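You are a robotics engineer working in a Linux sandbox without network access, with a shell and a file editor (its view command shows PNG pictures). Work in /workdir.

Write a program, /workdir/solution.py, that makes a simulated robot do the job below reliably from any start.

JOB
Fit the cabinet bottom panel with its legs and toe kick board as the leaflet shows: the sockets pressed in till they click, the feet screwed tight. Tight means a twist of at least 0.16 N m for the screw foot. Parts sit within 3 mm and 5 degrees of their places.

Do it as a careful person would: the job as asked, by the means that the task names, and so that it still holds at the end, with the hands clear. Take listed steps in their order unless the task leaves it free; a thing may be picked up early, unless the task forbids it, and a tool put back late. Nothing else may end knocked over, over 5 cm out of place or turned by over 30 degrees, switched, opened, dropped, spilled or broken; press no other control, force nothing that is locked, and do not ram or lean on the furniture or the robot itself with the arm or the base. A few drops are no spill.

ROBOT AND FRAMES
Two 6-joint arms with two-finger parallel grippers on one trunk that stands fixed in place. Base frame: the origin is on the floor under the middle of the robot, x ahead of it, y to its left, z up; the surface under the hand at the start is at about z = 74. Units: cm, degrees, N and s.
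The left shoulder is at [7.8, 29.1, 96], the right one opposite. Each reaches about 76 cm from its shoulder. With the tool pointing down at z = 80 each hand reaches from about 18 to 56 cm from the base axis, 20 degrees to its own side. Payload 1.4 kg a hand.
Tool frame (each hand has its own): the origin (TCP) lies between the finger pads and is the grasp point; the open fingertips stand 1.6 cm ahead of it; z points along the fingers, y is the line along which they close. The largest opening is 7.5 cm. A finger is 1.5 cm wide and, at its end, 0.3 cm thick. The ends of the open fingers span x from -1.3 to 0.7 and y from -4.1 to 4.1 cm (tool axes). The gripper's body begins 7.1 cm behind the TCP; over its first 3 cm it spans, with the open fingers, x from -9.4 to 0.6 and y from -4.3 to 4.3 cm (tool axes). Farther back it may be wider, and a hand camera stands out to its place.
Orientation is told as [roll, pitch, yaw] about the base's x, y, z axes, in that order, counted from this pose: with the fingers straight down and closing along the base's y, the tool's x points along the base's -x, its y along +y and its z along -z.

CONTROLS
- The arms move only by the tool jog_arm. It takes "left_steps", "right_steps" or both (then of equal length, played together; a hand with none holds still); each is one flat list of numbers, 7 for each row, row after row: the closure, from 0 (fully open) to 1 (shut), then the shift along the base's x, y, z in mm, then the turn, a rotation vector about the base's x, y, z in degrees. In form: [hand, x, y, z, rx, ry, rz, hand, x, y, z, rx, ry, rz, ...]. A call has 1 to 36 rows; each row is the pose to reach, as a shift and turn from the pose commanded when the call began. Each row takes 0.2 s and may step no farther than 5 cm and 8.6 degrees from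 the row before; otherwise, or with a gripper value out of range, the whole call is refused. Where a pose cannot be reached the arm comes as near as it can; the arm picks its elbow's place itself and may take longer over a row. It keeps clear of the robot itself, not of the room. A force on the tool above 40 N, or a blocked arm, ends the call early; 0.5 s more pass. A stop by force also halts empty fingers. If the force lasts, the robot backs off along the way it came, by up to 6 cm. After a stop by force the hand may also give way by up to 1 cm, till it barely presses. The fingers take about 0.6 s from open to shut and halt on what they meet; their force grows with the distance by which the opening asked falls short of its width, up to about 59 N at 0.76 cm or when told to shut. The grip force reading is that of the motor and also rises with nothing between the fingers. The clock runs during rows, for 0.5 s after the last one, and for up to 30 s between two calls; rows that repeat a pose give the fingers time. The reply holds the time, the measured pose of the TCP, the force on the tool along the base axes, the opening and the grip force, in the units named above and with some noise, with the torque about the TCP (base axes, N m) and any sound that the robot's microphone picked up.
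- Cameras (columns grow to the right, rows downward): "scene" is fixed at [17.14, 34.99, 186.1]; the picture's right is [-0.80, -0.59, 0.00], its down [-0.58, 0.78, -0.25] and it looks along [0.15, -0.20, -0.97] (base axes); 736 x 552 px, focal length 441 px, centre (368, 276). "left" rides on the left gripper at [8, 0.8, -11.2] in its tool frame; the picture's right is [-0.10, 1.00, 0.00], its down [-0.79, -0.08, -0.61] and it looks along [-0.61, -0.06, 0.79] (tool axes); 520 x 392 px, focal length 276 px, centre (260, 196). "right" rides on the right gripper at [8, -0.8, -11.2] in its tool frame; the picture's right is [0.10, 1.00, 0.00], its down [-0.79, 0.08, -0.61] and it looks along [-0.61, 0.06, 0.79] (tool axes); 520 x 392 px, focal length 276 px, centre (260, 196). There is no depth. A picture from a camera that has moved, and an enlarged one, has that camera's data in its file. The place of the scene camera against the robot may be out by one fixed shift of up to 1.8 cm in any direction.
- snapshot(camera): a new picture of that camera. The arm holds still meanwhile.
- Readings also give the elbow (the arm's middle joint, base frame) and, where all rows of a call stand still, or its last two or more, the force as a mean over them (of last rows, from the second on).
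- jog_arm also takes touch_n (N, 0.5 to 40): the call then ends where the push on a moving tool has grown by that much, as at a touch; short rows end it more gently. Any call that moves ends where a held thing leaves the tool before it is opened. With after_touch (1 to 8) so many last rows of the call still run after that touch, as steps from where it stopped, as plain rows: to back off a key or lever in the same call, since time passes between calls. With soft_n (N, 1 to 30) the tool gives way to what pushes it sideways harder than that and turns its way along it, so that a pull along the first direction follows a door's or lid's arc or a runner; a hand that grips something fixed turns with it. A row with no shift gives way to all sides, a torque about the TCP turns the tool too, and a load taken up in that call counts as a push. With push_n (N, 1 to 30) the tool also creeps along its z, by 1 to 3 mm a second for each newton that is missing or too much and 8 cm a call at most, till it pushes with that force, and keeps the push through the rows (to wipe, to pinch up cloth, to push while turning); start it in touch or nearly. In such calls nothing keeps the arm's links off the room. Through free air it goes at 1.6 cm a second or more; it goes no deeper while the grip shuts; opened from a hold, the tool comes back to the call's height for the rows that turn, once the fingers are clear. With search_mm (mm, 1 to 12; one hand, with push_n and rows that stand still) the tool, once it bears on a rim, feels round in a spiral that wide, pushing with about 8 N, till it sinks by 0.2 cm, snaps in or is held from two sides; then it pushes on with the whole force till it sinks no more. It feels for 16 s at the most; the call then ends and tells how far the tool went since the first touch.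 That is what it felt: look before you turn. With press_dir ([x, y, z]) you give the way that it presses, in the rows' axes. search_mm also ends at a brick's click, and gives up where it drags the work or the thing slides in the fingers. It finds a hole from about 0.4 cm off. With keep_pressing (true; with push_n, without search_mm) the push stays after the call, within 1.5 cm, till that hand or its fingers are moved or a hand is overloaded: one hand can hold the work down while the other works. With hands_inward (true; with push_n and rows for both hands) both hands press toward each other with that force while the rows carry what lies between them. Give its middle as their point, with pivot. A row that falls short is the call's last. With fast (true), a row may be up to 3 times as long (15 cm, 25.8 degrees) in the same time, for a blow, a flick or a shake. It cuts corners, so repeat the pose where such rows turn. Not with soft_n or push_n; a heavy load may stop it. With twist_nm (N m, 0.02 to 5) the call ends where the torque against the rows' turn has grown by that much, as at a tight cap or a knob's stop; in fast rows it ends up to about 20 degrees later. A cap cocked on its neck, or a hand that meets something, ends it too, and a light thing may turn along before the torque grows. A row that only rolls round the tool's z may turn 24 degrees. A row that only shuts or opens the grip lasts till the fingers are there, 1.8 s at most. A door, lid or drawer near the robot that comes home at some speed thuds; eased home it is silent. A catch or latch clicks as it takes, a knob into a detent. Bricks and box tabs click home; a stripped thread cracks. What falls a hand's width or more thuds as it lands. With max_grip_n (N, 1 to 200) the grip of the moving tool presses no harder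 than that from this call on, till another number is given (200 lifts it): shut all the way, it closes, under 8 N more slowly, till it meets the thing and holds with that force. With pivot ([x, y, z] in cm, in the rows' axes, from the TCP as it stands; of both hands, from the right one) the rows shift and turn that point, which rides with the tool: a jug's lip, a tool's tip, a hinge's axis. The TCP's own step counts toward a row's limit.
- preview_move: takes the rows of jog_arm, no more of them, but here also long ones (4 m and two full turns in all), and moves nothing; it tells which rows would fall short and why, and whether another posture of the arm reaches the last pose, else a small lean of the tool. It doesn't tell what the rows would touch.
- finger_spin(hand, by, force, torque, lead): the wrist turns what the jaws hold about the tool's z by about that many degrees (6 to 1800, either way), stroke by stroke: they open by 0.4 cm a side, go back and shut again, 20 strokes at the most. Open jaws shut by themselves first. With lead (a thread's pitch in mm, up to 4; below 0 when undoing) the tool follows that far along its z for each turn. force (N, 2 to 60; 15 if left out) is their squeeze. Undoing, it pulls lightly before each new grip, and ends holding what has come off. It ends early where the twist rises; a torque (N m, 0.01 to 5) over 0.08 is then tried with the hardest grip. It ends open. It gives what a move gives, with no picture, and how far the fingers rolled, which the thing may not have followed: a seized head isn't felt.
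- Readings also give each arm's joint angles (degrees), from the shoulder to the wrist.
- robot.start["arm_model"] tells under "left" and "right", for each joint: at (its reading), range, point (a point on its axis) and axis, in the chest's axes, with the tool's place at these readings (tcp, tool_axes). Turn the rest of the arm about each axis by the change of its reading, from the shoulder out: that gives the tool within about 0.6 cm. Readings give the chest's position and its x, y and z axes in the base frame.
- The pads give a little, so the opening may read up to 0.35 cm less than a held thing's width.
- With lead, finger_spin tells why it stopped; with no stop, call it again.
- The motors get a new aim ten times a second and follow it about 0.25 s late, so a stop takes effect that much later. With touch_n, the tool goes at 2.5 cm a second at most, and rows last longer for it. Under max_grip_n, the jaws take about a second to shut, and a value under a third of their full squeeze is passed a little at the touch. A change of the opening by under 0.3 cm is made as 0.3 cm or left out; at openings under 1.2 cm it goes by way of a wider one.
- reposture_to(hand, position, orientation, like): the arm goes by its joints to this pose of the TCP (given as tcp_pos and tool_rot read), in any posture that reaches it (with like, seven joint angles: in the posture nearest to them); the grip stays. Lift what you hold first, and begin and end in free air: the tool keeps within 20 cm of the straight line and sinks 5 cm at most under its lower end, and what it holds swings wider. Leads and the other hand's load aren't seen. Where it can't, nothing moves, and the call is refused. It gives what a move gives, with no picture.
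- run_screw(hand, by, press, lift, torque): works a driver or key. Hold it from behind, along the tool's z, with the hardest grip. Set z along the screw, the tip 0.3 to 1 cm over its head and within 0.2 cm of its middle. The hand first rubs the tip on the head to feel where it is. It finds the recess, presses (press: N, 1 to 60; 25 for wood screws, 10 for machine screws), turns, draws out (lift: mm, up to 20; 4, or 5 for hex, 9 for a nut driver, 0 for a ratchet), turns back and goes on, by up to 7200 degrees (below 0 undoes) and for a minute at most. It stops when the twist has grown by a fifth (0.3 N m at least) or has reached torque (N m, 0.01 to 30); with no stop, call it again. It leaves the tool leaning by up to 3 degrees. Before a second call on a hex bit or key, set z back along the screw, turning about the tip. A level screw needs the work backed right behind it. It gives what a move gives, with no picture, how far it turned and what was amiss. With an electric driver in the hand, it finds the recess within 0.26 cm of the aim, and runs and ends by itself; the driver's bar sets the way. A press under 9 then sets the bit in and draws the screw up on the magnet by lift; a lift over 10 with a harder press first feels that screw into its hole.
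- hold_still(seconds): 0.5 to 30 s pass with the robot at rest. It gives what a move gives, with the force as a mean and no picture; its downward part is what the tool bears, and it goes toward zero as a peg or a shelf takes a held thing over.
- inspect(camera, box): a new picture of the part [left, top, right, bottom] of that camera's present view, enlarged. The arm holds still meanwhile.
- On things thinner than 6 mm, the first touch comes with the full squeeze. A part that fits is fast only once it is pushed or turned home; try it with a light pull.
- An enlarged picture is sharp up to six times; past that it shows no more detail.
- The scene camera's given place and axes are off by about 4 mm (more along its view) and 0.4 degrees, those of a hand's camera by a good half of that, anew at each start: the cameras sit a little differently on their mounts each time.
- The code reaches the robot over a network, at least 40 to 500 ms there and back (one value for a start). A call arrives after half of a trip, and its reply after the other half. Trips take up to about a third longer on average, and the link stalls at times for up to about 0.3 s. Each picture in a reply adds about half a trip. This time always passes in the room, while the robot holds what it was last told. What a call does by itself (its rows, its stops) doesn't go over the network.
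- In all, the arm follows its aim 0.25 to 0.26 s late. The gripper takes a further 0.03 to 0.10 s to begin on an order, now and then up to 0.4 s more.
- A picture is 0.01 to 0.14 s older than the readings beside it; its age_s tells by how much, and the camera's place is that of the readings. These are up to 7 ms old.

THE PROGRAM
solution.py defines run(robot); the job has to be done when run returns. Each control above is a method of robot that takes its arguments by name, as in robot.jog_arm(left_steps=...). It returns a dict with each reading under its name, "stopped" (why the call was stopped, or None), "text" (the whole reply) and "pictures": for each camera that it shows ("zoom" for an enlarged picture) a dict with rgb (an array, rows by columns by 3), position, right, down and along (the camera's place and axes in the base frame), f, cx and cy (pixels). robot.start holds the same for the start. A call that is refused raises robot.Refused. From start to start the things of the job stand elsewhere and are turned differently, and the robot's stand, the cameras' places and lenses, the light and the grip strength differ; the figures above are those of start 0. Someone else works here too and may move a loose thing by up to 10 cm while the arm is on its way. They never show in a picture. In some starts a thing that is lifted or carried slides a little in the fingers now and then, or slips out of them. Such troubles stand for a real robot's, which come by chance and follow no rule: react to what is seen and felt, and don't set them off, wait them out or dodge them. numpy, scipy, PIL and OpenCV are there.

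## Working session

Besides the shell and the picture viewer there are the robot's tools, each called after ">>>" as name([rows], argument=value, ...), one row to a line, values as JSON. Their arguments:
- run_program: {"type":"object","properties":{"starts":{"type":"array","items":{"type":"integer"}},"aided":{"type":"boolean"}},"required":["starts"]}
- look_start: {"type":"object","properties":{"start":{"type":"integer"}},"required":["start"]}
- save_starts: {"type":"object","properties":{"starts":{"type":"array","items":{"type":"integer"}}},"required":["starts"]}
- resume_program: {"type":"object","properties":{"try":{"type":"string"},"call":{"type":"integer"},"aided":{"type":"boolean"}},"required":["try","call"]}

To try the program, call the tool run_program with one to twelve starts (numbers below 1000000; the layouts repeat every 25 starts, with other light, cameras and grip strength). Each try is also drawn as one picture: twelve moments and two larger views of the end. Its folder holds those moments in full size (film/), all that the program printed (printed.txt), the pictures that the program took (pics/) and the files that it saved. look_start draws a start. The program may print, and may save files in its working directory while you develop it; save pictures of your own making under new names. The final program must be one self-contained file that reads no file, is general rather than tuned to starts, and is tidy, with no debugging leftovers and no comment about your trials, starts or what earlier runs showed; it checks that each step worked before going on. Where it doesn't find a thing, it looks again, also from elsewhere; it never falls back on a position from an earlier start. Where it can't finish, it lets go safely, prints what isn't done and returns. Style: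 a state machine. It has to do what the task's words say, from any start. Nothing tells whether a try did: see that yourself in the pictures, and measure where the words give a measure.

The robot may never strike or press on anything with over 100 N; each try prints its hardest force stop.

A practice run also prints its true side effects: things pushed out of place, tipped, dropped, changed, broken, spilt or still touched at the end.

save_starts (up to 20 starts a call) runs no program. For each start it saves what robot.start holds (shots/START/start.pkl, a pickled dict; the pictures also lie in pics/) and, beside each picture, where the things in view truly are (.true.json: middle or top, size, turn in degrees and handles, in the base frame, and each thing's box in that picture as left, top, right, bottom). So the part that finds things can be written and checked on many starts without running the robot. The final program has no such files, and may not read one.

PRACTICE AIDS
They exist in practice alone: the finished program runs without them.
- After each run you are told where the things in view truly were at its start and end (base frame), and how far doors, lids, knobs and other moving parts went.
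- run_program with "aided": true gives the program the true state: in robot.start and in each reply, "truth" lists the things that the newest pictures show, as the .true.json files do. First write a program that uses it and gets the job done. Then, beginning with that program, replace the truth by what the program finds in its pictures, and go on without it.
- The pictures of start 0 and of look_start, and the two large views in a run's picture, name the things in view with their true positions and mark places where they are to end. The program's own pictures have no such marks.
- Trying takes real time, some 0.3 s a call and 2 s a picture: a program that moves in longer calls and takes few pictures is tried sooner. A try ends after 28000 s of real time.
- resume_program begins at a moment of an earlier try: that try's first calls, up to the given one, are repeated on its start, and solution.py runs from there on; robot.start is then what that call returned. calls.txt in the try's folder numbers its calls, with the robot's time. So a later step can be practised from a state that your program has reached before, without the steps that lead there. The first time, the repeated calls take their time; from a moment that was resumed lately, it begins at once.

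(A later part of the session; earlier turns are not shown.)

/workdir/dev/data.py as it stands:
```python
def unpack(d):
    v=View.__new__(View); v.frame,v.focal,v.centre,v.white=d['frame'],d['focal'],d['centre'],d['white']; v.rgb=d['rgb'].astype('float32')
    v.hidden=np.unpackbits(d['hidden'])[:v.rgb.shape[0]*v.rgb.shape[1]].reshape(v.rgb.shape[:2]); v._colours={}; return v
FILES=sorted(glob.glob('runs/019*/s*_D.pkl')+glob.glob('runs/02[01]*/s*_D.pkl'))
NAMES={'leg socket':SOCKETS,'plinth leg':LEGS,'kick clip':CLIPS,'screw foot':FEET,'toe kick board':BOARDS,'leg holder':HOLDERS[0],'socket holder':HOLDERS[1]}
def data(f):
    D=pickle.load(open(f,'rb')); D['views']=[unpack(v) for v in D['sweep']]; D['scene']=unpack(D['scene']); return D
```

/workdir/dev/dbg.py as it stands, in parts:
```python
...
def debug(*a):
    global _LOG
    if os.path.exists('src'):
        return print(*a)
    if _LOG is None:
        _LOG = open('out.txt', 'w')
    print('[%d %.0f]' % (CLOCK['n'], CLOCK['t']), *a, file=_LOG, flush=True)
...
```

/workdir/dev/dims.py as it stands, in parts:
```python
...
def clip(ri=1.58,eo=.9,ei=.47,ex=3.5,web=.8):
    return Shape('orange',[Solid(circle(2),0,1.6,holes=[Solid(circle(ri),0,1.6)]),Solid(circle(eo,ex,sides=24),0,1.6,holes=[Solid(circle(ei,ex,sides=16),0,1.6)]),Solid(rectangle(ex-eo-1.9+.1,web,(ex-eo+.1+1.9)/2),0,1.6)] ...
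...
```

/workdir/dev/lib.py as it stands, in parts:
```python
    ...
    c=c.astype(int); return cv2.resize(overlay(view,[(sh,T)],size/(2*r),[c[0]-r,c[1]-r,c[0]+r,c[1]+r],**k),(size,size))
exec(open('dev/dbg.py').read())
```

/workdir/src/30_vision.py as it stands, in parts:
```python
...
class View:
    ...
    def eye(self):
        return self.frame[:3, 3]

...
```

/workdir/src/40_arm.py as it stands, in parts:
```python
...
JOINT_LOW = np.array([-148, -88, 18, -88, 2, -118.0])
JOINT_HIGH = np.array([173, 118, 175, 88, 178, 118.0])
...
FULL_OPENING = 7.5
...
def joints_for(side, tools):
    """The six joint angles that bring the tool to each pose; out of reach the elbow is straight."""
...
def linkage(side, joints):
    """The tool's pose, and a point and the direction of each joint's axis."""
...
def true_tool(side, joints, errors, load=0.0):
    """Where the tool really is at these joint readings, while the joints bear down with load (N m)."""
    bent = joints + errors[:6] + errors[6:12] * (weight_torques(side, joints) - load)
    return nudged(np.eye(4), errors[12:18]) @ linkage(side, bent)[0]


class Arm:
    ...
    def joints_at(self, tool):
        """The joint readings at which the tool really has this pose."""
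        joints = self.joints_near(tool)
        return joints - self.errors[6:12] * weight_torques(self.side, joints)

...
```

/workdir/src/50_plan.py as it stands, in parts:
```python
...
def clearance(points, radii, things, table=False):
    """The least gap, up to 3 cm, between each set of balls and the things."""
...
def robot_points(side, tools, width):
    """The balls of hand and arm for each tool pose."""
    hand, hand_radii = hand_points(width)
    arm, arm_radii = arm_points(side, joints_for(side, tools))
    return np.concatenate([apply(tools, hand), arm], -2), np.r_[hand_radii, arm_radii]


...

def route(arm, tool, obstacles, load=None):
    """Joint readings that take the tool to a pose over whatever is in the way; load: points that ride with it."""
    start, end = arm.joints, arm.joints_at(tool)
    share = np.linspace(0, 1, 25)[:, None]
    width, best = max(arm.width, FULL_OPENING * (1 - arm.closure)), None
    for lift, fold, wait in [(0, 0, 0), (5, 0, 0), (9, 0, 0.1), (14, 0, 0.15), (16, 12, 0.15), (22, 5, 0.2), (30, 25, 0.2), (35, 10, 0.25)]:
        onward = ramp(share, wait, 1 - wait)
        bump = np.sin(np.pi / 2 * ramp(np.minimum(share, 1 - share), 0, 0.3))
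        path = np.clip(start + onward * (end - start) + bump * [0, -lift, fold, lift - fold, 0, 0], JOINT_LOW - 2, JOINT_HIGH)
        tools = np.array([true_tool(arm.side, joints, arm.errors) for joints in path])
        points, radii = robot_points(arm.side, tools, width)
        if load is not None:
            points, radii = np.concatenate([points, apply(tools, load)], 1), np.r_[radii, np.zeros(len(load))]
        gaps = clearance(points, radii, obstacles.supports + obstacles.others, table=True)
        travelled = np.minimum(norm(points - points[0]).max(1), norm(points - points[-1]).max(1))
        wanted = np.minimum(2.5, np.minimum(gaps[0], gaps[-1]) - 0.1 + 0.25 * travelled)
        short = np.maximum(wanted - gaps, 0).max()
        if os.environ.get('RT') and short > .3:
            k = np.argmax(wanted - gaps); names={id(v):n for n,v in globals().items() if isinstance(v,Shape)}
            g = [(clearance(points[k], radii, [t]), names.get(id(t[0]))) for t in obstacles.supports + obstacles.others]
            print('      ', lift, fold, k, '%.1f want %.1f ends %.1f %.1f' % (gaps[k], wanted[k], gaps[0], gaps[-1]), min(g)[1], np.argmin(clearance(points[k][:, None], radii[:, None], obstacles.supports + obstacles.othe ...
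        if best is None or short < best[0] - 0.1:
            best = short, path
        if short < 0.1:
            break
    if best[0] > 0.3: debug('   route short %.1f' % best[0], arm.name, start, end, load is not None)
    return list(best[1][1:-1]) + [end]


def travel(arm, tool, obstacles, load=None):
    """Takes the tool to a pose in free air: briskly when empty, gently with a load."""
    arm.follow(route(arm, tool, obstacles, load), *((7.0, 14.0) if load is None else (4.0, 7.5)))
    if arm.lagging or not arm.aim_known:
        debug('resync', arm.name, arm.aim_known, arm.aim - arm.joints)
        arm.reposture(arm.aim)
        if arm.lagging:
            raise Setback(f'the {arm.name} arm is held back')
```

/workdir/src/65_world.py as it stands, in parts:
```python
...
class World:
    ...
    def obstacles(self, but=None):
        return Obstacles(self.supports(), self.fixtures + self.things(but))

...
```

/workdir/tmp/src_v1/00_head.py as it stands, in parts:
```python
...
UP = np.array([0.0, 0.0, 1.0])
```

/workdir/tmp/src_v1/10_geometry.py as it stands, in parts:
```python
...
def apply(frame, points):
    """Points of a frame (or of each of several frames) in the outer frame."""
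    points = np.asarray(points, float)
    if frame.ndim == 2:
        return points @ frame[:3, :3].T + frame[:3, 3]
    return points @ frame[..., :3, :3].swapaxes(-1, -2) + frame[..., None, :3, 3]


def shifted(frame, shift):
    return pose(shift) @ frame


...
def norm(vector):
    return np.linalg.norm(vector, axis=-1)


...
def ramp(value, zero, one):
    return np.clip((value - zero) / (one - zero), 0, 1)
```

```bash
cd /workdir && cat dev/x0.py dev/x1.py dev/x3.py dev/x5.py; cat tmp/o1.txt | head -20; cat tmp/o2.txt | head
```

```text
NAMES={'leg socket':SOCKETS,'plinth leg':LEGS,'kick clip':CLIPS,'screw foot':FEET,'toe kick board':BOARDS}
class Lab:
    def __init__(s,robot,names=('left','right')):
        s.r=robot=Spy(robot); s.arms=[Arm(robot,n) for n in('left','right')]
        for a in s.arms: a.park()
        s.cam=SceneCamera(robot); s.panel=s.cam.find_panel(); s.cam.look(); T=robot.last['truth']
        true=np.round(s.panel[:2,3]/5)*5; off=np.r_[s.panel[:2,3]-true,0]; debug('panel',s.panel[:3,3],yaw_of(s.panel),s.cam.correction[:3,3])
        s.parts=[]
        for t in T:
            if t['name'] in NAMES:
                k=NAMES[t['name']]; R=rot_about('z',t['yaw']-(90 if k is CLIPS else 0))@rot_about('x',t['tilt'])
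                s.parts.append([k,pose(np.array(t['centre'])+off-R@k.shape.middle,R),t['tilt']])
        s.sup=[(SLAB,s.panel),(LEG_HOLDER,shifted(s.panel,[0,-26.2,-1.8])),(SOCKET_HOLDER,shifted(s.panel,[5.8,26.6,-1.8]))]
        s.fixed=[(STAND,np.eye(4)),(LEAFLET,s.panel@pose([24,0,-1.8],rot_about('y',30)))]
        for a in s.arms:
            if a.name in names:
                calibrate(a,s.panel,s.obs(),s.things()); s.park(a)
    def things(s,but=None): return [(p[0].shape,p[1]) for p in s.parts if p is not but]
    def obs(s,but=None): return Obstacles(s.sup,s.fixed+s.things(but))
    def park(s,a):
        a.follow(route(a,pose([8,55*a.side,100],tool_axes(85*a.side)),s.obs())); a.parked=True
    def seats(s,kind,k):
        x,y=STATIONS[k]
        if kind is SOCKETS: return [s.panel@pose([x,y,-1],rot_about('z',a)) for a in(90,-90)]
        if kind is LEGS: return [s.panel@pose([x,y,1],rot_about('z',a)) for a in(0,90,180,270)]
        if kind is CLIPS: return [s.panel@pose([x,y,2.6],rot_about('z',180))]
        if kind is FEET: return [s.panel@pose([x,y,6.75],rot_about('z',a)) for a in range(0,360,30)]
    def choose(s,kind,k,arms=None):
        best=None
        for p in s.parts:
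            if p[0] is kind and p[2]==0:
                m=choose_move(arms or s.arms,kind,p[1],s.seats(kind,k),lambda:(np.zeros((0,4,4)),np.zeros(0)),s.obs(p))
                if m and (best is None or m.cost<best[1].cost): best=p,m
        return best
    def pick(s,p,k,arms=None):
        kind=p[0]; sh=kind.shape
        for it in range(2):
            m=choose_move(arms or s.arms,kind,p[1],s.seats(kind,k),lambda:(np.zeros((0,4,4)),np.zeros(0)),s.obs(p)); a=m.arm
            for b in s.arms:
                if b is not a and not b.parked: s.park(b)
            look=backed_off(p[1]@m.grip); d=step_between(a.tool,look)
            if it and norm(d[:3])<2 and norm(d[3:])<12: break
            a.open_to(m.width+FINGER_PLAY); a.follow(route(a,look,s.obs()))
            v=a.look(); T,_=best_match(v,sh,[p[1]],1.5,v.hidden); r=fit(v,sh,T,ON_TABLE); keep('pick',v,[(sh,r.frame)])
            debug('pick',kind.name,a.name,'cost %.2f'%m.cost,step_between(p[1],r.frame),'%.2f %.2f %.2f'%r[2:]); p[1]=r.frame
        tool=p[1]@m.grip; a.line(backed_off(tool,.5),tool); debug(' at',step_between(tool,a.tool))
        a.work_fingers(0); debug(' width',a.width,step_between(tool,a.tool)); held=inv(a.tool)@p[1]
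        a.line(shifted(tool,3*UP)); return m,held
    def inhand(s,a,v,sh,held):
        r=fit(v,sh,a.tool@held,[.4,.2,.4,1.5,4,4],axes=a.tool[:3,:3],reach=.5); new=inv(a.tool)@r.frame
        debug(' inhand',step_between(held,new),'%.2f %.2f %.2f'%r[2:],np.sqrt(np.diag(np.linalg.inv(r.information+1e-2*np.eye(6))))); return new
    def align(s,m,p,held,gap,under=None):
        a=m.arm; kind=p[0]; sh=kind.shape; seat=inv(s.panel)@m.target; panel=s.panel
        a.follow(route(a,shifted(m.target,(kind.rise+.5)*UP)@inv(held),s.obs(p),apply(held,sh.corners[::3])))
        for it in range(2):
            v=a.look(); held=s.inhand(a,v,sh,held); hid=v.mask(s.things(p)+[(sh,a.tool@held)],3)
            r=fit(v,PANEL,panel,[.3,.3,.2,.25,.25,.3],hid,reach=.5,expected=s.panel); panel=r.frame; items=[(sh,a.tool@held),(PANEL,panel)]
            debug(' panel',step_between(s.panel@seat,panel@seat),'%.2f %.2f %.2f'%r[2:],'part off',step_between(panel@seat,a.tool@held))
            if under is not None:
                U=panel@inv(s.panel)@under[1]; u=fit(v,under[0].shape,U,[.2,.2,.03,.3,.3,2],v.mask([(sh,a.tool@held)],3),reach=.4); items.append((under[0].shape,u.frame))
                debug(' under',step_between(U,u.frame),'%.2f %.2f %.2f'%u[2:])
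            keep('align',v,items,hid)
            tool=shifted(panel@seat,gap*UP)@inv(held)
            if it==0: a.line(tool); debug(' at',step_between(tool,a.tool))
        return panel@seat,held
    def rows(s,a,seat,held,steps,forces,tag,**o):
        a.heard=''; st=a.play([a.aim_for(nudged(seat,np.array(d,float))@inv(held),-F*UP,seat[:3,3]+d[2]*UP) for d,F in zip(steps,forces)],**o)
        d=step_between(seat,a.tool@held); debug('  ',tag,'->',d,'F %.1f'%a.pressing(),s.r.last[a.name+'_contact_force'],a.width,st or ''); return d
    def seek(s,a,seat,held,z0,off,rmax=.5,force=3,wob=1,yaw=2,n=24):
        k=np.arange(n); sh=(k+1)/n; ang=np.radians(67*k); r=rmax*np.sqrt(sh)
        st=np.c_[off[0]+r*np.cos(ang),off[1]+r*np.sin(ang),z0+0*k,wob*np.cos(.6*ang),wob*np.sin(.6*ang),yaw*np.sin(1.3*ang)]
        return s.rows(a,seat,held,[*st,*[[*off,z0,0,0,0]]*2],[*(force*sh),force,force],'seek %s r%.1f F%.0f w%.1f'%(off,rmax,force,wob))
    def push(s,a,seat,held,height,force,rows=4,tag='',off=(0,0)):
        tool=shifted(seat,[*off,height])@inv(held); aim=a.aim_for(tool,-force*UP,seat[:3,3]+height*UP); a.heard=''
        a.play(list(np.linspace(a.aim,aim,rows+1)[1:])); d=step_between(seat,a.tool@held)
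        debug('  push',tag,'%.2f'%height,force,'->',d,'F %.1f'%a.pressing(),s.r.last[a.name+'_contact_force'],a.width); return d
    def builtin(s,a,seat,held,F,mm=5):
        r=s.r.jog_arm(**{a.name+'_steps':[a.closure,0,0,0,0,0,0]*2},push_n=F,search_mm=mm,press_dir=[0,0,-1]); a.take(r)
        wrench=np.r_[r[a.name+'_contact_force'],r[a.name+'_wrist_torque']]
        debug('  builtin ->',step_between(seat,a.tool@held),wrench,r['text'][:400].replace('\n',' | '))
    def release(s,a,m,seat,held,height=0):
        s.push(a,seat,held,height,0,tag='unload'); a.work_fingers(m.width+FINGER_PLAY); a.line(backed_off(a.tool))
def truths(s,kind):
    s.cam.look()
    debug('truth',[(t['centre'],t['yaw'],t['tilt']) for t in s.r.last['truth'] if NAMES.get(t['name']) is kind])
OFFS=[(0,0),(0,0),(.2,0),(0,-.2),(-.2,0),(0,.2)]
def trials(s,m,p,held,z0,ok,F,under=None):
    a=m.arm
    for i,off in enumerate(OFFS):
        seat,held=s.align(m,p,held,z0+.5,under)
        d=s.seek(a,seat,held,z0,off); d=s.push(a,seat,held,max(d[2]-.3,z0-1),F,off=d[:2])
        v=a.look(); h=s.inhand(a,v,p[0].shape,held); r=fit(v,PANEL,s.panel,[.3,.3,.3,.5,.5,.5],v.mask(s.things(p)+[(p[0].shape,a.tool@h)],3),reach=.8)
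        debug('   seen',step_between(r.frame@inv(s.panel)@m.target,a.tool@h),r[2:]); keep('in',v,[(p[0].shape,a.tool@h),(PANEL,r.frame)])
        if a.heard or d[2]<ok: break
        s.push(a,seat,held,z0+1.5,0,tag='out',rows=6)
    return seat,held,d
def run(robot):
    s=Lab(robot); k=3
    p,m=s.choose(SOCKETS,k); m,held=s.pick(p,k); a=m.arm
    seat,held,d=trials(s,m,p,held,.9,.85,11)
    for F in (18,25,30):
        if a.heard: break
        d=s.push(a,seat,held,d[2],F,off=d[:2])
    s.release(a,m,seat,held,0); p[1]=s.panel@pose([*STATIONS[k],-1],rot_about('z',90)); p[2]=-1; s.park(a); truths(s,SOCKETS); sock=p
    if not OKAY(s,SOCKETS,seat): return
    p,m=s.choose(LEGS,k)
    m,held=s.pick(p,k); a=m.arm; seat,held,d=trials(s,m,p,held,1.6,1.2,3,sock)
    for F in (3,6,10): d=s.push(a,seat,held,max(d[2]-.5,0),F,off=d[:2])
    s.release(a,m,seat,held,d[2]); p[1]=s.panel@pose([*STATIONS[k],1]); p[2]=-1; s.park(a); truths(s,LEGS); leg=p
    if not OKAY(s,LEGS,seat): return
    p,m=s.choose(CLIPS,k)
    m,held=s.pick(p,k); a=m.arm; seat,held,d=trials(s,m,p,held,6.0,5.5,3,leg)
    for h in (4,2,0,0): d=s.push(a,seat,held,h,2,off=d[:2],rows=5)
    s.release(a,m,seat,held,d[2]); p[1]=seat; p[2]=-1; s.park(a); truths(s,CLIPS)
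    p,m=s.choose(FEET,k)
    m,held=s.pick(p,k); a=m.arm; seat,held,d=trials(s,m,p,held,1.85,1.7,3,leg)
    for F in (5,8): d=s.push(a,seat,held,d[2],F,off=d[:2])
    stash('lab',[s.panel,[(b.errors,b.mount,b.white,b.aim,b.closure) for b in s.arms],[(q[0].name,q[1],q[2]) for q in s.parts],seat,held,d,a.name])
    for i in range(4):
        d=s.rows(a,seat,held,[[*d[:3],0,0,-25*i-5*(j+1)] for j in range(5)],[4]*5,'turn'); debug('   tq',s.r.last[a.name+'_wrist_torque'],a.joints,a.aim-a.joints)
        if joint_margin(a.joints)<15: break
    a.work_fingers(m.width+FINGER_PLAY); a.line(backed_off(a.tool)); truths(s,FEET)
def OKAY(s,kind,seat):
    return any(norm(np.array(t['centre'])-apply(seat,kind.shape.middle)-(s.panel[:3,3]-np.r_[np.round(s.panel[:2,3]/5)*5,75.8])*-1)<.6 for t in s.r.last['truth'] if NAMES.get(t['name']) is kind)
def revive(robot,f):
    s=Lab.__new__(Lab); s.r=robot=Spy(robot); s.arms=[Arm(robot,n) for n in('left','right')]
    L=pickle.load(open(f,'rb')); s.panel=L[0]
    for b,v in zip(s.arms,L[1]): b.errors,b.mount,b.white,b.aim,b.closure=v
    s.parts=[[{k.name:k for k in KINDS}[n],T,t] for n,T,t in L[2]]
    s.sup=[(SLAB,s.panel),(LEG_HOLDER,shifted(s.panel,[0,-26.2,-1.8])),(SOCKET_HOLDER,shifted(s.panel,[5.8,26.6,-1.8]))]
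    s.fixed=[(STAND,np.eye(4)),(LEAFLET,s.panel@pose([24,0,-1.8],rot_about('y',30)))]
    s.cam=SceneCamera(robot)
    return s,L[3:]
def run(robot):
    import glob
    s,(seat,held,d,nm)=revive(robot,glob.glob('/workdir/runs/015_start3/s*_lab.pkl')[0]); a=s.arms[nm=='right']
    ang=np.arange(-150,151,5); ok=np.array([joint_margin(a.joints_near(nudged(seat,np.r_[0,0,1.5,0,0,x])@inv(held))) for x in ang])>8; debug(ang[ok],lean_of(inv(held)@turn('x',180)))
    hi,lo=ang[ok].max(),ang[ok].min(); z=1.45; now=0; total=0
    for i in range(12):
        for part in range(2):
            to=(now+lo)/2 if part==0 else lo; n=int((now-to)/7)+1
            d=s.rows(a,seat,held,[[0,0,z,0,0,x] for x in np.linspace(now,to,n+1)[1:]],[3]*n,'turn',twist_nm=.25); total+=now-d[5]; now=d[5]
            debug('   total %.0f tq'%total,s.r.last[a.name+'_wrist_torque'],a.aim-a.joints, s.r.last['text'][:200].replace('\n','|') if s.r.last['stopped'] else '')
            if s.r.last['stopped']: break
        stop=s.r.last['stopped']
        v=a.look(); h=s.inhand(a,v,FOOT,held); r=fit(v,PANEL,s.panel,[.3,.3,.3,.5,.5,.5],v.mask([(FOOT,a.tool@h)],3),reach=.8)
        debug('   seen',step_between(r.frame@inv(s.panel)@seat,a.tool@h),[(t['centre'],t['yaw'],t['tilt']) for t in s.r.last['truth'] if t['name']=='screw foot' and t['centre'][2]>80]); keep('in',v,[(FOOT,a.tool@h),(PANEL,r.frame)])
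        if stop: break
        z=.5*z+.5*d[2]-.05
        a.open_to(6.0); s.rows(a,seat,held,[[0,0,z,0,0,now]]*2,[0]*2,'open'); n=int((hi-now)/7.5)+1
        s.rows(a,seat,held,[[0,0,z,0,0,x] for x in np.linspace(now,hi,n+1)[1:]],[0]*n,'back'); now=hi; a.work_fingers(0,max_grip_n=25)
    else: return
    for k in range(14):
        d=s.rows(a,seat,held,[[0,0,z,0,0,now-2*k-x] for x in (1,2)],[2]*2,'tighten'); debug('   tq',s.r.last[a.name+'_wrist_torque'],a.aim-a.joints)
    a.work_fingers(6); a.line(backed_off(a.tool)); a.look(); debug([(t['centre'],t['yaw'],t['tilt']) for t in s.r.last['truth'] if t['name']=='screw foot' and t['centre'][2]>80])
UNSEEN=Shape('white',[Solid(rectangle(200,200,70),-2,9),Solid(rectangle(100,200,71),0,26)],50)
def pack(v): return dict(rgb=v.rgb.astype('uint8'),frame=v.frame,focal=v.focal,centre=v.centre,white=v.white,hidden=np.packbits(v.hidden))
def run(robot):
    robot=Spy(robot); arms=[Arm(robot,n) for n in('left','right')]
    for a in arms: a.reposture(joints_for(a.side,a.parking))
    cam=SceneCamera(robot); panel=cam.find_panel(); cam.look(); T=list(robot.last['truth'])
    def more():
        T.extend([t for t in robot.last['truth'] if t['centre'] not in [x['centre'] for x in T]])
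    D=dict(panel=panel,scene=pack(cam.wide),sweep=[],tenon=[],truth=T); debug('panel',panel[:3,3],yaw_of(panel))
    obs=Obstacles([],[(STAND,np.eye(4)),(UNSEEN,panel)])
    true=np.round(panel[:2,3]/5)*5; off=np.r_[panel[:2,3]-true,0]; D['off']=off
    for a in arms:
        calibrate(a,panel,obs,[])
        for dx,dy in [(-12,17),(12,17),(12,41),(-12,41)]:
            p=panel[:3,3]+[dx,dy*a.side,0]
            tools=viewpoints(a,p,(34,40),obs,TABLE_Z+16)
            eyes=(tools@camera_in_tool(a.side))[:,:3,3]; steep=np.degrees(np.arccos(unit(eyes-p)[:,2]))
            j=a.joints_near(tools); c=np.maximum(steep,20)+abs(j-a.joints).max(1)/5+abs(j[:,5])/8-norm(eyes-p)/2
            k=c.argmin(); travel(a,tools[k],obs); debug('sweep',dx,dy,len(tools),steep[k],a.joints,a.aim-a.joints)
            D['sweep'].append(pack(a.look())); more()
        if a.side>0: travel(a,a.parking,obs)
    things=[]
    for t in T:
        k={'leg socket':SOCKETS,'plinth leg':LEGS,'kick clip':CLIPS,'screw foot':FEET,'toe kick board':BOARDS}.get(t['name'])
        if k: R=rot_about('z',t['yaw']-(90 if k is CLIPS else 0))@rot_about('x',t['tilt']); things.append((k.shape,pose(np.array(t['centre'])+off-R@k.shape.middle,R)))
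    obs=Obstacles([(SLAB,panel)],[(STAND,np.eye(4)),(LEAFLET,panel@pose([23,0,-1.8],rot_about('y',30)))]+things)
    a=arms[1]
    for i,(sh,F) in enumerate([t for t in things if t[0] is LEG]):
        p=apply(F,[0,0,1.5]); tools=viewpoints(a,p,(20,25,30,36),obs,TABLE_Z+9)
        eyes=(tools@camera_in_tool(a.side))[:,:3,3]; ang=np.degrees(np.arccos(unit(eyes-p)@F[:3,2])); j=a.joints_near(tools)
        blocked=np.array([any(s.blocks(apply(inv(G),e),apply(inv(G),apply(F,[[0,0,.2],[0,0,5]])),norm(e-p)-2).any() for s,G in things if G is not F) for e in eyes])
        c=100*blocked+np.maximum([40,50,55,62][i]-ang,0)+abs(j-a.joints).max(1)/10+norm(eyes-p)/5
        k=c.argmin(); travel(a,tools[k],obs); debug('tenon',len(tools),ang[k],ang.max(),blocked[k],norm(eyes[k]-p),a.joints)
        v=a.look(); z=a.zoom(v,apply(F,[0,0,3.5]),11); D['tenon'].append((F,pack(v),pack(z)))
    stash('D',D)
       0 0 21 1.7 want 2.5 ends 2.8 1.3 SLAB 276 287
       0 0 11 -0.9 want 2.5 ends 1.6 1.3 None 213 287
       5 0 9 1.3 want 2.5 ends 1.6 1.3 None 264 287
       0 0 11 0.8 want 2.5 ends 1.8 1.3 SOCKET 208 287
       0 0 12 0.6 want 2.5 ends 2.8 1.3 SLAB 276 287
Traceback (most recent call last):
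  File "/workdir/tmp/plan1.py", line 72, in <module>
    try: simulate(i)
         ~~~~~~~~^^^
  File "/workdir/tmp/plan1.py", line 63, in simulate
    p,m=r; do(p,m)
           ~~^^^^^
  File "/workdir/tmp/plan1.py", line 48, in do
    go(a,shifted(m.target@m.grip,((kind.rise if m.final else LIFT))*UP),w.obstacles(p),apply(inv(m.grip),kind.shape.points[::8]))
    ~~^^^^^^^^^^^^^^^^^^^^^^^^^^^^^^^^^^^^^^^^^^^^^^^^^^^^^^^^^^^^^^^^^^^^^^^^^^^^^^^^^^^^^^^^^^^^^^^^^^^^^^^^^^^^^^^^^^^^^^^^^^^
  File "/workdir/tmp/plan1.py", line 42, in go
    route(a,tool,obs,load); a.joints=a.aim=a.joints_at(tool)
    ~~~~~^^^^^^^^^^^^^^^^^
  File "src/50_plan.py", line 224, in route
    print('      ', lift, fold, k, '%.1f want %.1f ends %.1f %.1f' % (gaps[k], wanted[k], gaps[0], gaps[-1]), min(g)[1], np.argmin(clearance(points[k][:, None], radii[:, None], obstacles.supports + obstacles.others)), len(radii))
Traceback (most recent call last):
  File "/workdir/tmp/plan1.py", line 72, in <module>
    try: simulate(i)
         ~~~~~~~~^^^
```

View /workdir/start0/pics/000_scene.png

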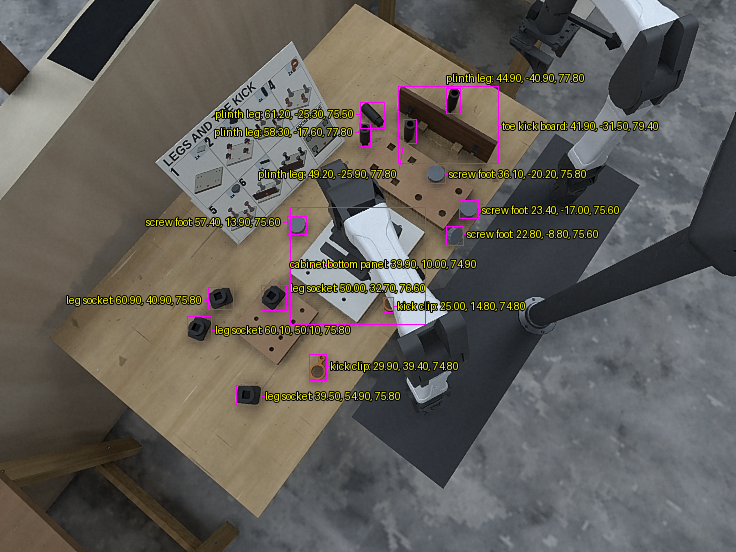

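```bash
cd /workdir && python - <<'E'
s=open('src/50_plan.py').read()
a=s.index("        if os.environ.get('RT')"); b=s.index("        if best is None or short <")
blk=s[a:b]
s=s[:a]+s[b:]
s=s.replace("""    if best[0] > 0.3: debug('   route short %.1f' % best[0], arm.name, start, end, load is not None)
""","""    if best[0] > 0.3: debug('   route short %.1f' % best[0], arm.name, start, end, load is not None, why_short(arm, best[1], width, load, obstacles))
""")
open('src/50_plan.py','w').write(s)
open('dev/dbg.py','a').write('''def why_short(arm, path, width, load, obstacles):
    tools = np.array([true_tool(arm.side, joints, arm.errors) for joints in path])
    points, radii = robot_points(arm.side, tools, width)
    if load is not None:
        points, radii = np.concatenate([points, apply(tools, load)], 1), np.r_[radii, np.zeros(len(load))]
    things = obstacles.supports + obstacles.others
    gaps = clearance(points, radii, things, table=True); k = 1 + gaps[1:-1].argmin()
    names = {id(v): n for n, v in globals().items() if isinstance(v, Shape)}
    g = min((float(clearance(points[k], radii, [t])), names.get(id(t[0]), '?')) for t in things)
    ball = np.argmin(clearance(points[k][:, None], radii[:, None], things))
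    return 'k%d gap %.1f ends %.1f %.1f %s ball %d at %s' % (k, gaps[k], gaps[0], gaps[-1], g[1], ball, points[k][ball])
''')
E
export OMP_NUM_THREADS=1; (timeout 550 python tmp/plan1.py 1 6 3 > tmp/o1.txt 2>&1 &) ; timeout 550 python tmp/plan1.py 14 0 5 > tmp/o2.txt 2>&1; sleep 20; cat tmp/o1.txt tmp/o2.txt
```

```text
   route short 3.3 left [ 15.69   3.03 134.31  42.18  89.98 105.69] [ 44.6   32.74  88.38  58.12  90.01 -45.4 ] True k20 gap -0.8 ends 2.8 0.5 CLIP ball 221 at [40.54 -4.71 79.17]
1 [45.  5.] 24s sL0/15 sL1/30 sL0/15 sL1/30 lL1/23 lR2/38 lR2/38 lR2/45 cL2/15 cL4/0 fL0/15{l150/16} fR1/23{r128/24} fR2/30{l210/16} fR1/15{r210/16} bR5/23>(-16,15,90,0) bL1/0
6 [50.16 15.72] 33s sL0/15 sL1/23 sL0/15 sL13/53T STAGElL4/53>(-15,-8,-60,0) lL1/15 lR2/38 lL2/38 lR3/45 cL2/15 cL3/15 fL1/23{l142/32} fR2/38{l120/45} fL2/15{l210/16} fL4/15T{l172/16} bR2/23
   route short 1.9 right [ 18.29  45.93  85.75  20.62 104.25  26.17] [ 14.61  -5.19 159.23  11.43  63.28 -60.82] True k15 gap 0.6 ends 1.0 2.1 BOARD ball 3 at [ 32.69 -22.33  84.18]
   route short 0.8 right [  5.19 -15.4  155.7   30.06  61.37 -71.23] [ 25.79  -7.96 146.12  36.98  84.14 -52.74] False k1 gap 1.2 ends 1.1 1.6 STAND ball 121 at [ 17.76 -26.36  87.04]
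   route short 4.0 right [ 27.53   1.41 150.08  23.48  84.27 -51.  ] [ 14.61  -0.45 151.92  27.63  97.33  85.81] True k21 gap -1.6 ends 2.3 1.5 STAND ball 180 at [ 16.66 -15.01  90.46]
   route short 0.3 right [ 16.94  -8.97 146.9   41.46  97.35  88.16] [-23.65  26.7  130.64  50.02  63.04  40.91] False k1 gap 1.7 ends 1.6 3.0 STAND ball 123 at [ 18.28 -23.02  88.82]
   route short 2.3 right [-16.91  29.19 138.02  36.9   60.08  47.8 ] [ 60.49  49.62  79.29   1.3  113.8   19.7 ] True k9 gap 0.2 ends 2.6 2.8 BOARD ball 213 at [ 32.44 -22.66  83.6 ]
   route short 0.9 right [ 40.92  30.59 121.06  32.47  60.06  80.48] [ 69.37  43.2   74.55  57.91 119.99 -96.9 ] True k4 gap 1.6 ends 1.9 1.2 STAND ball 232 at [17.79 -1.88 82.22]
   route short 2.4 left [ 43.97  36.98  81.32  49.83 100.4   42.98] [ 23.39  -1.5  132.82  41.97  76.24 -65.52] True k14 gap 0.1 ends 2.8 0.5 FOOT ball 189 at [33.56  6.94 86.15]
14 [38.67 19.59] 57s sL0/15 sL0/15 sL0/15 sL1/38 lL1/8 lL1/15 lR3/45 lR17/30>(-16,-46,169,90) lR10/7>(-16,-39,19,90) lR11/53>(2,0,120,0) lL1/7 cL2/15 cL2/15 fL1/15{l210/16} fL1/15{l225/8} fL2/15{l210/16} fR3/30{l210/16} bR4/15>(-0,-20,0,0) bL0/15
   route short 0.9 right [-85.36   4.72  94.53  80.19  90.    -0.36] [66.57 37.31 90.67 28.72 86.67 -8.36] False k22 gap 1.2 ends 3.0 1.5 STAND ball 121 at [17.83 10.48 89.77]
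   route short 0.3 right [67.   45.6  85.33 25.71 86.83 -7.96] [ 47.83  26.6   94.13  47.62 109.96  60.76] True k3 gap 2.2 ends 1.6 1.2 STAND ball 180 at [20.97  1.36 92.56]
   route short 0.5 left [-85.36   4.72  94.53  80.19  90.    -0.36] [ 61.17  28.8  101.    41.81  89.35  -4.88] False k19 gap 2.0 ends 3.0 1.2 FOOT ball 1 at [36.41 16.31 88.  ]
   route short 0.8 left [ 61.27  34.8  102.    34.8   89.36  -4.78] [ 66.91  43.    84.72  58.56 134.8  -80.07] True k2 gap 0.9 ends 1.1 1.2 STAND ball 180 at [19.66  7.19 92.39]
   route short 0.5 left [ 56.54  55.16  49.92  56.52 104.77  39.3 ] [ 37.45   8.12 123.47  33.49  72.28 -50.17] True k23 gap 1.6 ends 2.8 0.5 CLIP ball 194 at [29.14 19.18 80.49]
0 [39.93  9.02] 46s sL0/15 sL0/15 sL1/22 sL1/22 lR2/45 lR1/15 lR1/30 lR12/22>(-1,-4,167,90) lL9/53>(-3,42,60,0) lL1/7 cL2/15 cR4/23 fL1/22{l210/16} fR2/15{r142/24} fR6/30{l210/16} fR11/30>(-15,-14,-156,53) fL3/45{l210/16} bR5/15>(-3,-23,-15,0) bL1/23
   route short 1.0 left [ 24.68  23.41 107.59  46.1  112.5   84.25] [ 47.62  50.99  57.18  53.7   74.95 -40.26] True k13 gap 1.5 ends 1.9 0.5 FOOT ball 189 at [46.01  2.51 87.58]
5 [49.88 -9.78] 22s sL1/30 sR1/37 sL0/15 sL7/49>(-3,-2,0,0)T sR0/15 lR1/30 lR1/15 lR1/30 lR3/45 cR3/15 cL9/38>(-16,19,-60,0) cR2/15 fL1/30{l105/45} fR1/23{r142/32} fR2/15{l142/16} fR2/45{r210/16} bR6/23>(-10,28,60,0) bL1/23
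```

```bash
cd /workdir && python - <<'E'
s=open('src/50_plan.py').read()
a=s.index("def route("); b=s.index("def travel(")
s=s[:a]+'''def route(arm, tool, obstacles, load=None):
    """Joint readings that take the tool to a pose over whatever is in the way; load: points that ride with it."""
    start, end = arm.joints, arm.joints_at(tool)
    share = np.linspace(0, 1, 31)[:, None]
    bump = np.sin(np.pi / 2 * ramp(np.minimum(share, 1 - share), 0, 0.3))
    width, best = max(arm.width, FULL_OPENING * (1 - arm.closure)), None
    for ahead, rise in itertools.product((0, 4, 8, -4), (0, 3, 6, 10, 14, 19)):
        wait = 0.25 * ramp(rise + abs(ahead), 0, 9)
        plain = np.array([linkage(arm.side, joints)[0] for joints in start + ramp(share, wait, 1 - wait) * (end - start)])
        heights = plain[:, 2, 3:]
        detour = bump * (ahead * np.eye(3)[0] + np.maximum(heights[[0, -1]].max() + rise - 3 - heights, rise / 3) * UP * (rise > 0))
        path = np.clip(joints_for(arm.side, shifted(plain, detour)), JOINT_LOW + 3 * bump - 2, JOINT_HIGH - 3 * bump + 2)
        tools = np.array([true_tool(arm.side, joints, arm.errors) for joints in path])
        points, radii = robot_points(arm.side, tools, width)
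        if load is not None:
            points, radii = np.concatenate([points, apply(tools, load)], 1), np.r_[radii, np.zeros(len(load))]
        gaps = clearance(points, radii, obstacles.supports + obstacles.others, table=True)
        wanted = np.min([gaps[k] - 0.1 + 0.25 * norm(points - points[k]).max(1) for k in (0, -1)] + [np.full(len(path), 2.5)], 0)
        short = np.maximum(wanted - gaps, 0).max() + (abs(np.diff(path, axis=0)).max() > 40)
        if best is None or short < best[0] - 0.1:
            best = short, path
        if short < 0.2:
            break
    if best[0] > 0.3: debug('   route short %.1f' % best[0], arm.name, start, end, load is not None, why_short(arm, best[1], width, load, obstacles))
    return list(best[1][1:-1]) + [end]


'''+s[b:]
open('src/50_plan.py','w').write(s)
E
export OMP_NUM_THREADS=1; (timeout 550 python tmp/plan1.py 1 6 3 18 > tmp/o1.txt 2>&1 &) ; timeout 550 python tmp/plan1.py 14 0 5 > tmp/o2.txt 2>&1; sleep 30; cat tmp/o1.txt tmp/o2.txt
```

```text
1 [45.  5.] 26s sL0/15 sL1/30 sL0/15 sL1/30 lL1/23 lR2/38 lR2/38 lR2/45 cL2/15 cL4/0 fL0/15{l150/16} fR1/23{r128/24} fR2/30{l210/16} fR1/15{r210/16} bR5/23>(-16,15,90,0) bL1/0
6 [50.16 15.72] 33s sL0/15 sL1/23 sL0/15 sL13/53T STAGElL4/53>(-15,-8,-60,0) lL1/15 lR2/38 lL2/38 lR3/45 cL2/15 cL3/15 fL1/23{l142/32} fR2/38{l120/45} fL2/15{l210/16} fL4/15T{l172/16} bR2/23
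3 [44.78  5.75] 94s sL0/15 sL1/23 sL0/15 sL1/30 lL1/15 lR1/30 lR8/7>(1,0,-89,90) lL9/45>(-3,0,120,0) lL1/7 lR14/30>(-4,-4,158,90) lL10/15>(1,-1,-112,90) lL11/45>(-3,0,120,0) lL1/15 cL3/15 cL3/15 fL0/15{l158/16} fR1/23{r135/32} fR4/30T{l210/16} fR3/8T{r210/16} bR5/23>(-15,15,90,0) bL1/0
14 [38.67 19.59] 55s sL0/15 sL0/15 sL0/15 sL1/38 lL1/8 lL1/15 lR3/45 lR17/30>(-16,-46,169,90) lR10/7>(-16,-39,19,90) lR11/53>(2,0,120,0) lL1/7 cL2/15 cL2/15 fL1/15{l210/16} fL1/15{l225/8} fL2/15{l210/16} fR3/30{l210/16} bR4/15>(-0,-20,0,0) bL0/15
0 [39.93  9.02] 51s sL0/15 sL0/15 sL1/22 sL1/22 lR2/45 lR1/15 lR1/30 lR12/22>(-1,-4,167,90) lL9/53>(-3,42,60,0) lL1/7 cL2/15 cR4/23 fL1/22{l210/16} fR2/15{r142/24} fR6/30{l210/16} fR11/30>(-15,-14,-156,53) fL3/45{l210/16} bR5/15>(-3,-23,-15,0) bL1/23
5 [49.88 -9.78] 25s sL1/30 sR1/37 sL0/15 sL7/49>(-3,-2,0,0)T sR0/15 lR1/30 lR1/15 lR1/30 lR3/45 cR3/15 cL9/38>(-16,19,-60,0) cR2/15 fL1/30{l105/45} fR1/23{r142/32} fR2/15{l142/16} fR2/45{r210/16} bR6/23>(-10,28,60,0) bL1/23
```

```bash
cd /workdir && ls runs | tr '\n' ' '; grep -h " width" runs/*/out.txt | awk '{print $4}' | sort | uniq -c | tr '\n' ';'; echo; grep -h "reply" runs/*/out.txt | sed 's/^\[[0-9 ]*\] *//' | cut -c1-220 | sort | uniq -c | sort -rn | head -20; f=$(grep -l tighten runs/*/out.txt | tail -1); tail -45 $f | cut -c1-200
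```

```text
002_start1 003_start1 004_start1 005_start0 005_start1 005_start16 005_start6 006_start0 006_start1 006_start6 007_start0 008_start0 009_start1 010_start1 011_start0 012_start0 013_start4 013_start5 014_start0 014_start1 014_start3 015_start0 015_start1 015_start3 016_start3 017_start25 017_start26 017_start27 017_start28 017_start29 017_start30 017_start31 017_start32 017_start33 017_start34 019_start53 020_start37 020_start38 020_start39 020_start42 020_start44 020_start50 020_start52 020_start55 020_start56 020_start57       1 1.56;      2 2.86;      1 2.89;      6 3.8;      2 3.81;      1 3.84;      1 3.86;      1 4.58;      1 4.62;      1 4.64;
     39 reply jog_arm {"left joints allow a turn about the tool's z of": [40.0, -200.0]}
      6 reply jog_arm {"left joints allow a turn about the tool's z of": [90.0, -150.0]}
      5 reply jog_arm {"left joints allow a turn about the tool's z of": [20.0, -220.0]}
      4 reply jog_arm {'heard': 'snap'}
      1 reply jog_arm {'stopped': 'stopped in row 13 (right hand): the torque grew by the amount asked; the commanded pose is now the measured one', 'stopped in row 13 (right hand)': 'the torque grew by the amount asked; the com
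      1 reply jog_arm {"left joints allow a turn about the tool's z of": [70.0, -170.0]}
      1 reply jog_arm {"left joints allow a turn about the tool's z of": [50.0, -190.0]}
      1 reply jog_arm {"left joints allow a turn about the tool's z of": [40.0, -210.0]}
      1 reply jog_arm {"left joints allow a turn about the tool's z of": [40.0, -200.0], 'heard': 'snap'}
      1 reply jog_arm {"left joints allow a turn about the tool's z of": [210.0, -30.0]}
      1 reply jog_arm {"left joints allow a turn about the tool's z of": [200.0, -40.0]}
      1 reply jog_arm {"left joints allow a turn about the tool's z of": [180.0, -70.0]}
      1 reply jog_arm {"left joints allow a turn about the tool's z of": [150.0, -90.0]}
      1 reply jog_arm {"left joints allow a turn about the tool's z of": [150.0, -100.0]}
      1 reply jog_arm {"left joints allow a turn about the tool's z of": [120.0, -120.0]}
[62 618]    back -> [ -0.06   0.09   0.33   0.07  -0.29 104.81] F -0.2 [5.3, 3.8, 0.2] 5.97 
[64 625]    turn -> [-0.01  0.    0.31  0.17  0.21  0.34] F 1.5 [0.5, -0.4, 2.1] 4.66 
[64 625]    total 1887 tq [-0.02, 0.01, 0.06] [0.13 0.71 0.53 0.79 0.51 0.33] 
[65 629]    turn -> [  -0.02   -0.05    0.27    0.02    0.18 -104.68] F 2.1 [-0.5, 0.3, 2.5] 4.66 
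[65 629]    total 1992 tq [-0.06, 0.0, 0.07] [0.1  0.92 0.05 0.51 0.03 0.42] 
[66 629]  inhand [-0.15  0.01 -0.    0.24  1.4  -0.56] 0.84 0.54 0.83 [0.02 0.04 0.03 0.28 0.26 2.73]
[66 629]    seen [   0.05   -0.13    0.36   -0.08    1.7  -104.19] [([40.2, -5.6, 84.6], 148.0, 0)]
[67 631]    open -> [  -0.11   -0.06    0.2    -0.21   -0.02 -104.61] F -0.0 [-3.0, -2.6, -1.2] 6.05 
[69 638]    back -> [  0.03   0.07   0.38  -0.03  -0.52 104.86] F 0.2 [1.5, 0.6, 0.5] 6.05 
[71 645]    turn -> [-0.03  0.06  0.22  0.    0.09  0.59] F 1.5 [5.0, 3.1, 2.4] 4.67 
[71 645]    total 2096 tq [0.02, 0.02, 0.1] [-0.05  0.71  0.65  0.67  0.36  0.45] 
[72 649]    reply jog_arm {'stopped': 'stopped in row 13 (right hand): the torque grew by the amount asked; the commanded pose is now the measured one', 'stopped in row 13 (right hand)': 'the torque g
[72 649]    turn -> [  0.03   0.05   0.21  -0.03  -0.07 -73.5 ] F -0.5 [1.6, 1.6, 0.5] 4.66 stopped in row 13 (right hand): the torque grew by the amount asked; the commanded pose is now the measured 
[72 649]    total 2170 tq [-0.01, 0.05, 0.15] [-0.19  0.28  0.59  2.95  0.54  0.3 ] time_s: 649.3|left_tcp_pos: [8.76, 54.37, 100.19]|left_tool_rot: [0.1, 0.2, 79.5]|left_contact_force: [0.0, 0.7, -0.
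[73 649]  inhand [-0.23  0.02  0.05 -0.18  0.63  0.23] 0.83 0.52 0.87 [0.04 0.02 0.03 0.27 0.24 2.76]
[73 649]    seen [  0.14  -0.09   0.23   0.26   0.78 -73.51] [([40.2, -5.5, 84.5], -29.0, 1)]
[74 651]    tighten -> [  0.01   0.02   0.17   0.02  -0.01 -74.26] F 1.0 [-4.9, -4.8, 1.0] 4.66 
[74 651]    tq [-0.11, 0.03, 0.31] [-0.01  0.6   0.01  0.85  0.04  1.16]
[75 653]    tighten -> [ -0.01   0.12   0.17  -0.08  -0.45 -75.29] F 1.0 [0.9, -0.7, 1.1] 4.66 
[75 653]    tq [-0.08, 0.07, 0.48] [-0.33  0.62 -0.04  1.05 -0.34  1.8 ]
[76 654]    tighten -> [  0.05   0.06   0.16  -0.18  -0.45 -76.75] F 0.9 [-0.7, -2.0, -0.3] 4.67 
[76 654]    tq [-0.05, 0.03, 0.44] [-0.22  0.57  0.02  1.1  -0.34  2.4 ]
[77 656]    tighten -> [ -0.03   0.24   0.2    0.09  -0.67 -78.79] F 1.4 [3.7, 0.4, 1.5] 4.66 
[77 656]    tq [-0.07, 0.13, 0.49] [-0.53  0.73 -0.16  1.28 -0.5   2.06]
[78 657]    tighten -> [  0.     0.18   0.15  -0.12  -0.95 -80.71] F 0.9 [-2.1, -3.0, 1.4] 4.66 
[78 657]    tq [-0.02, 0.02, 0.53] [-0.58  0.58 -0.04  1.17 -0.79  2.09]
[79 658]    tighten -> [  0.06   0.14   0.16  -0.22  -0.92 -81.96] F 0.8 [-1.9, -3.5, 0.4] 4.66 
[79 658]    tq [-0.04, 0.03, 0.58] [-0.49  0.54  0.03  1.25 -0.77  2.89]
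[80 660]    tighten -> [  0.1    0.08   0.17  -0.57  -1.16 -83.69] F 0.1 [1.0, -1.3, 1.7] 4.66 
[80 660]    tq [0.0, -0.01, 0.67] [-0.51  0.31  0.43  0.88 -1.03  3.12]
[81 661]    tighten -> [  0.01   0.16   0.17  -0.42  -1.46 -85.3 ] F 0.8 [-1.9, -2.9, 0.3] 4.66 
[81 661]    tq [-0.03, -0.03, 0.73] [-0.77  0.54  0.05  1.18 -1.27  3.21]
[82 662]    tighten -> [ -0.02   0.19   0.18  -0.37  -1.35 -86.75] F 1.0 [-0.3, -1.3, 1.6] 4.67 
[82 662]    tq [0.0, 0.0, 0.75] [-0.77  0.61 -0.07  1.35 -1.19  3.72]
[83 664]    tighten -> [ -0.08   0.31   0.18  -0.18  -1.34 -89.26] F 1.1 [-1.1, -1.4, 0.6] 4.67 
[83 664]    tq [-0.06, -0.02, 0.72] [-0.93  0.63 -0.09  1.29 -1.2   3.06]
[84 665]    tighten -> [ -0.17   0.41   0.16  -0.28  -1.59 -90.61] F 1.0 [-5.4, -4.6, 0.4] 4.67 
[84 665]    tq [-0.01, 0.01, 0.8] [-1.2   0.6  -0.09  1.31 -1.43  3.38]
[85 667]    tighten -> [ -0.23   0.52   0.17  -0.33  -1.53 -92.85] F 0.6 [-3.0, -2.0, 1.1] 4.67 
[85 667]    tq [-0.13, -0.01, 0.63] [-1.34  0.46  0.19  1.   -1.4   3.  ]
[86 668]    tighten -> [ -0.26   0.58   0.17  -0.34  -1.48 -95.42] F 0.2 [-1.3, -1.0, 0.3] 4.67 
[86 668]    tq [-0.1, 0.01, 0.66] [-1.41  0.32  0.44  0.66 -1.37  2.38]
[87 669]    tighten -> [ -0.23   0.57   0.21  -0.28  -1.52 -97.3 ] F 0.3 [0.0, 0.0, 0.8] 4.67 
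[87 669]    tq [-0.06, 0.0, 0.64] [-1.38  0.35  0.46  0.66 -1.41  2.51]
[90 673] [([39.8, -5.0, 84.5], -30.0, 1)]
```

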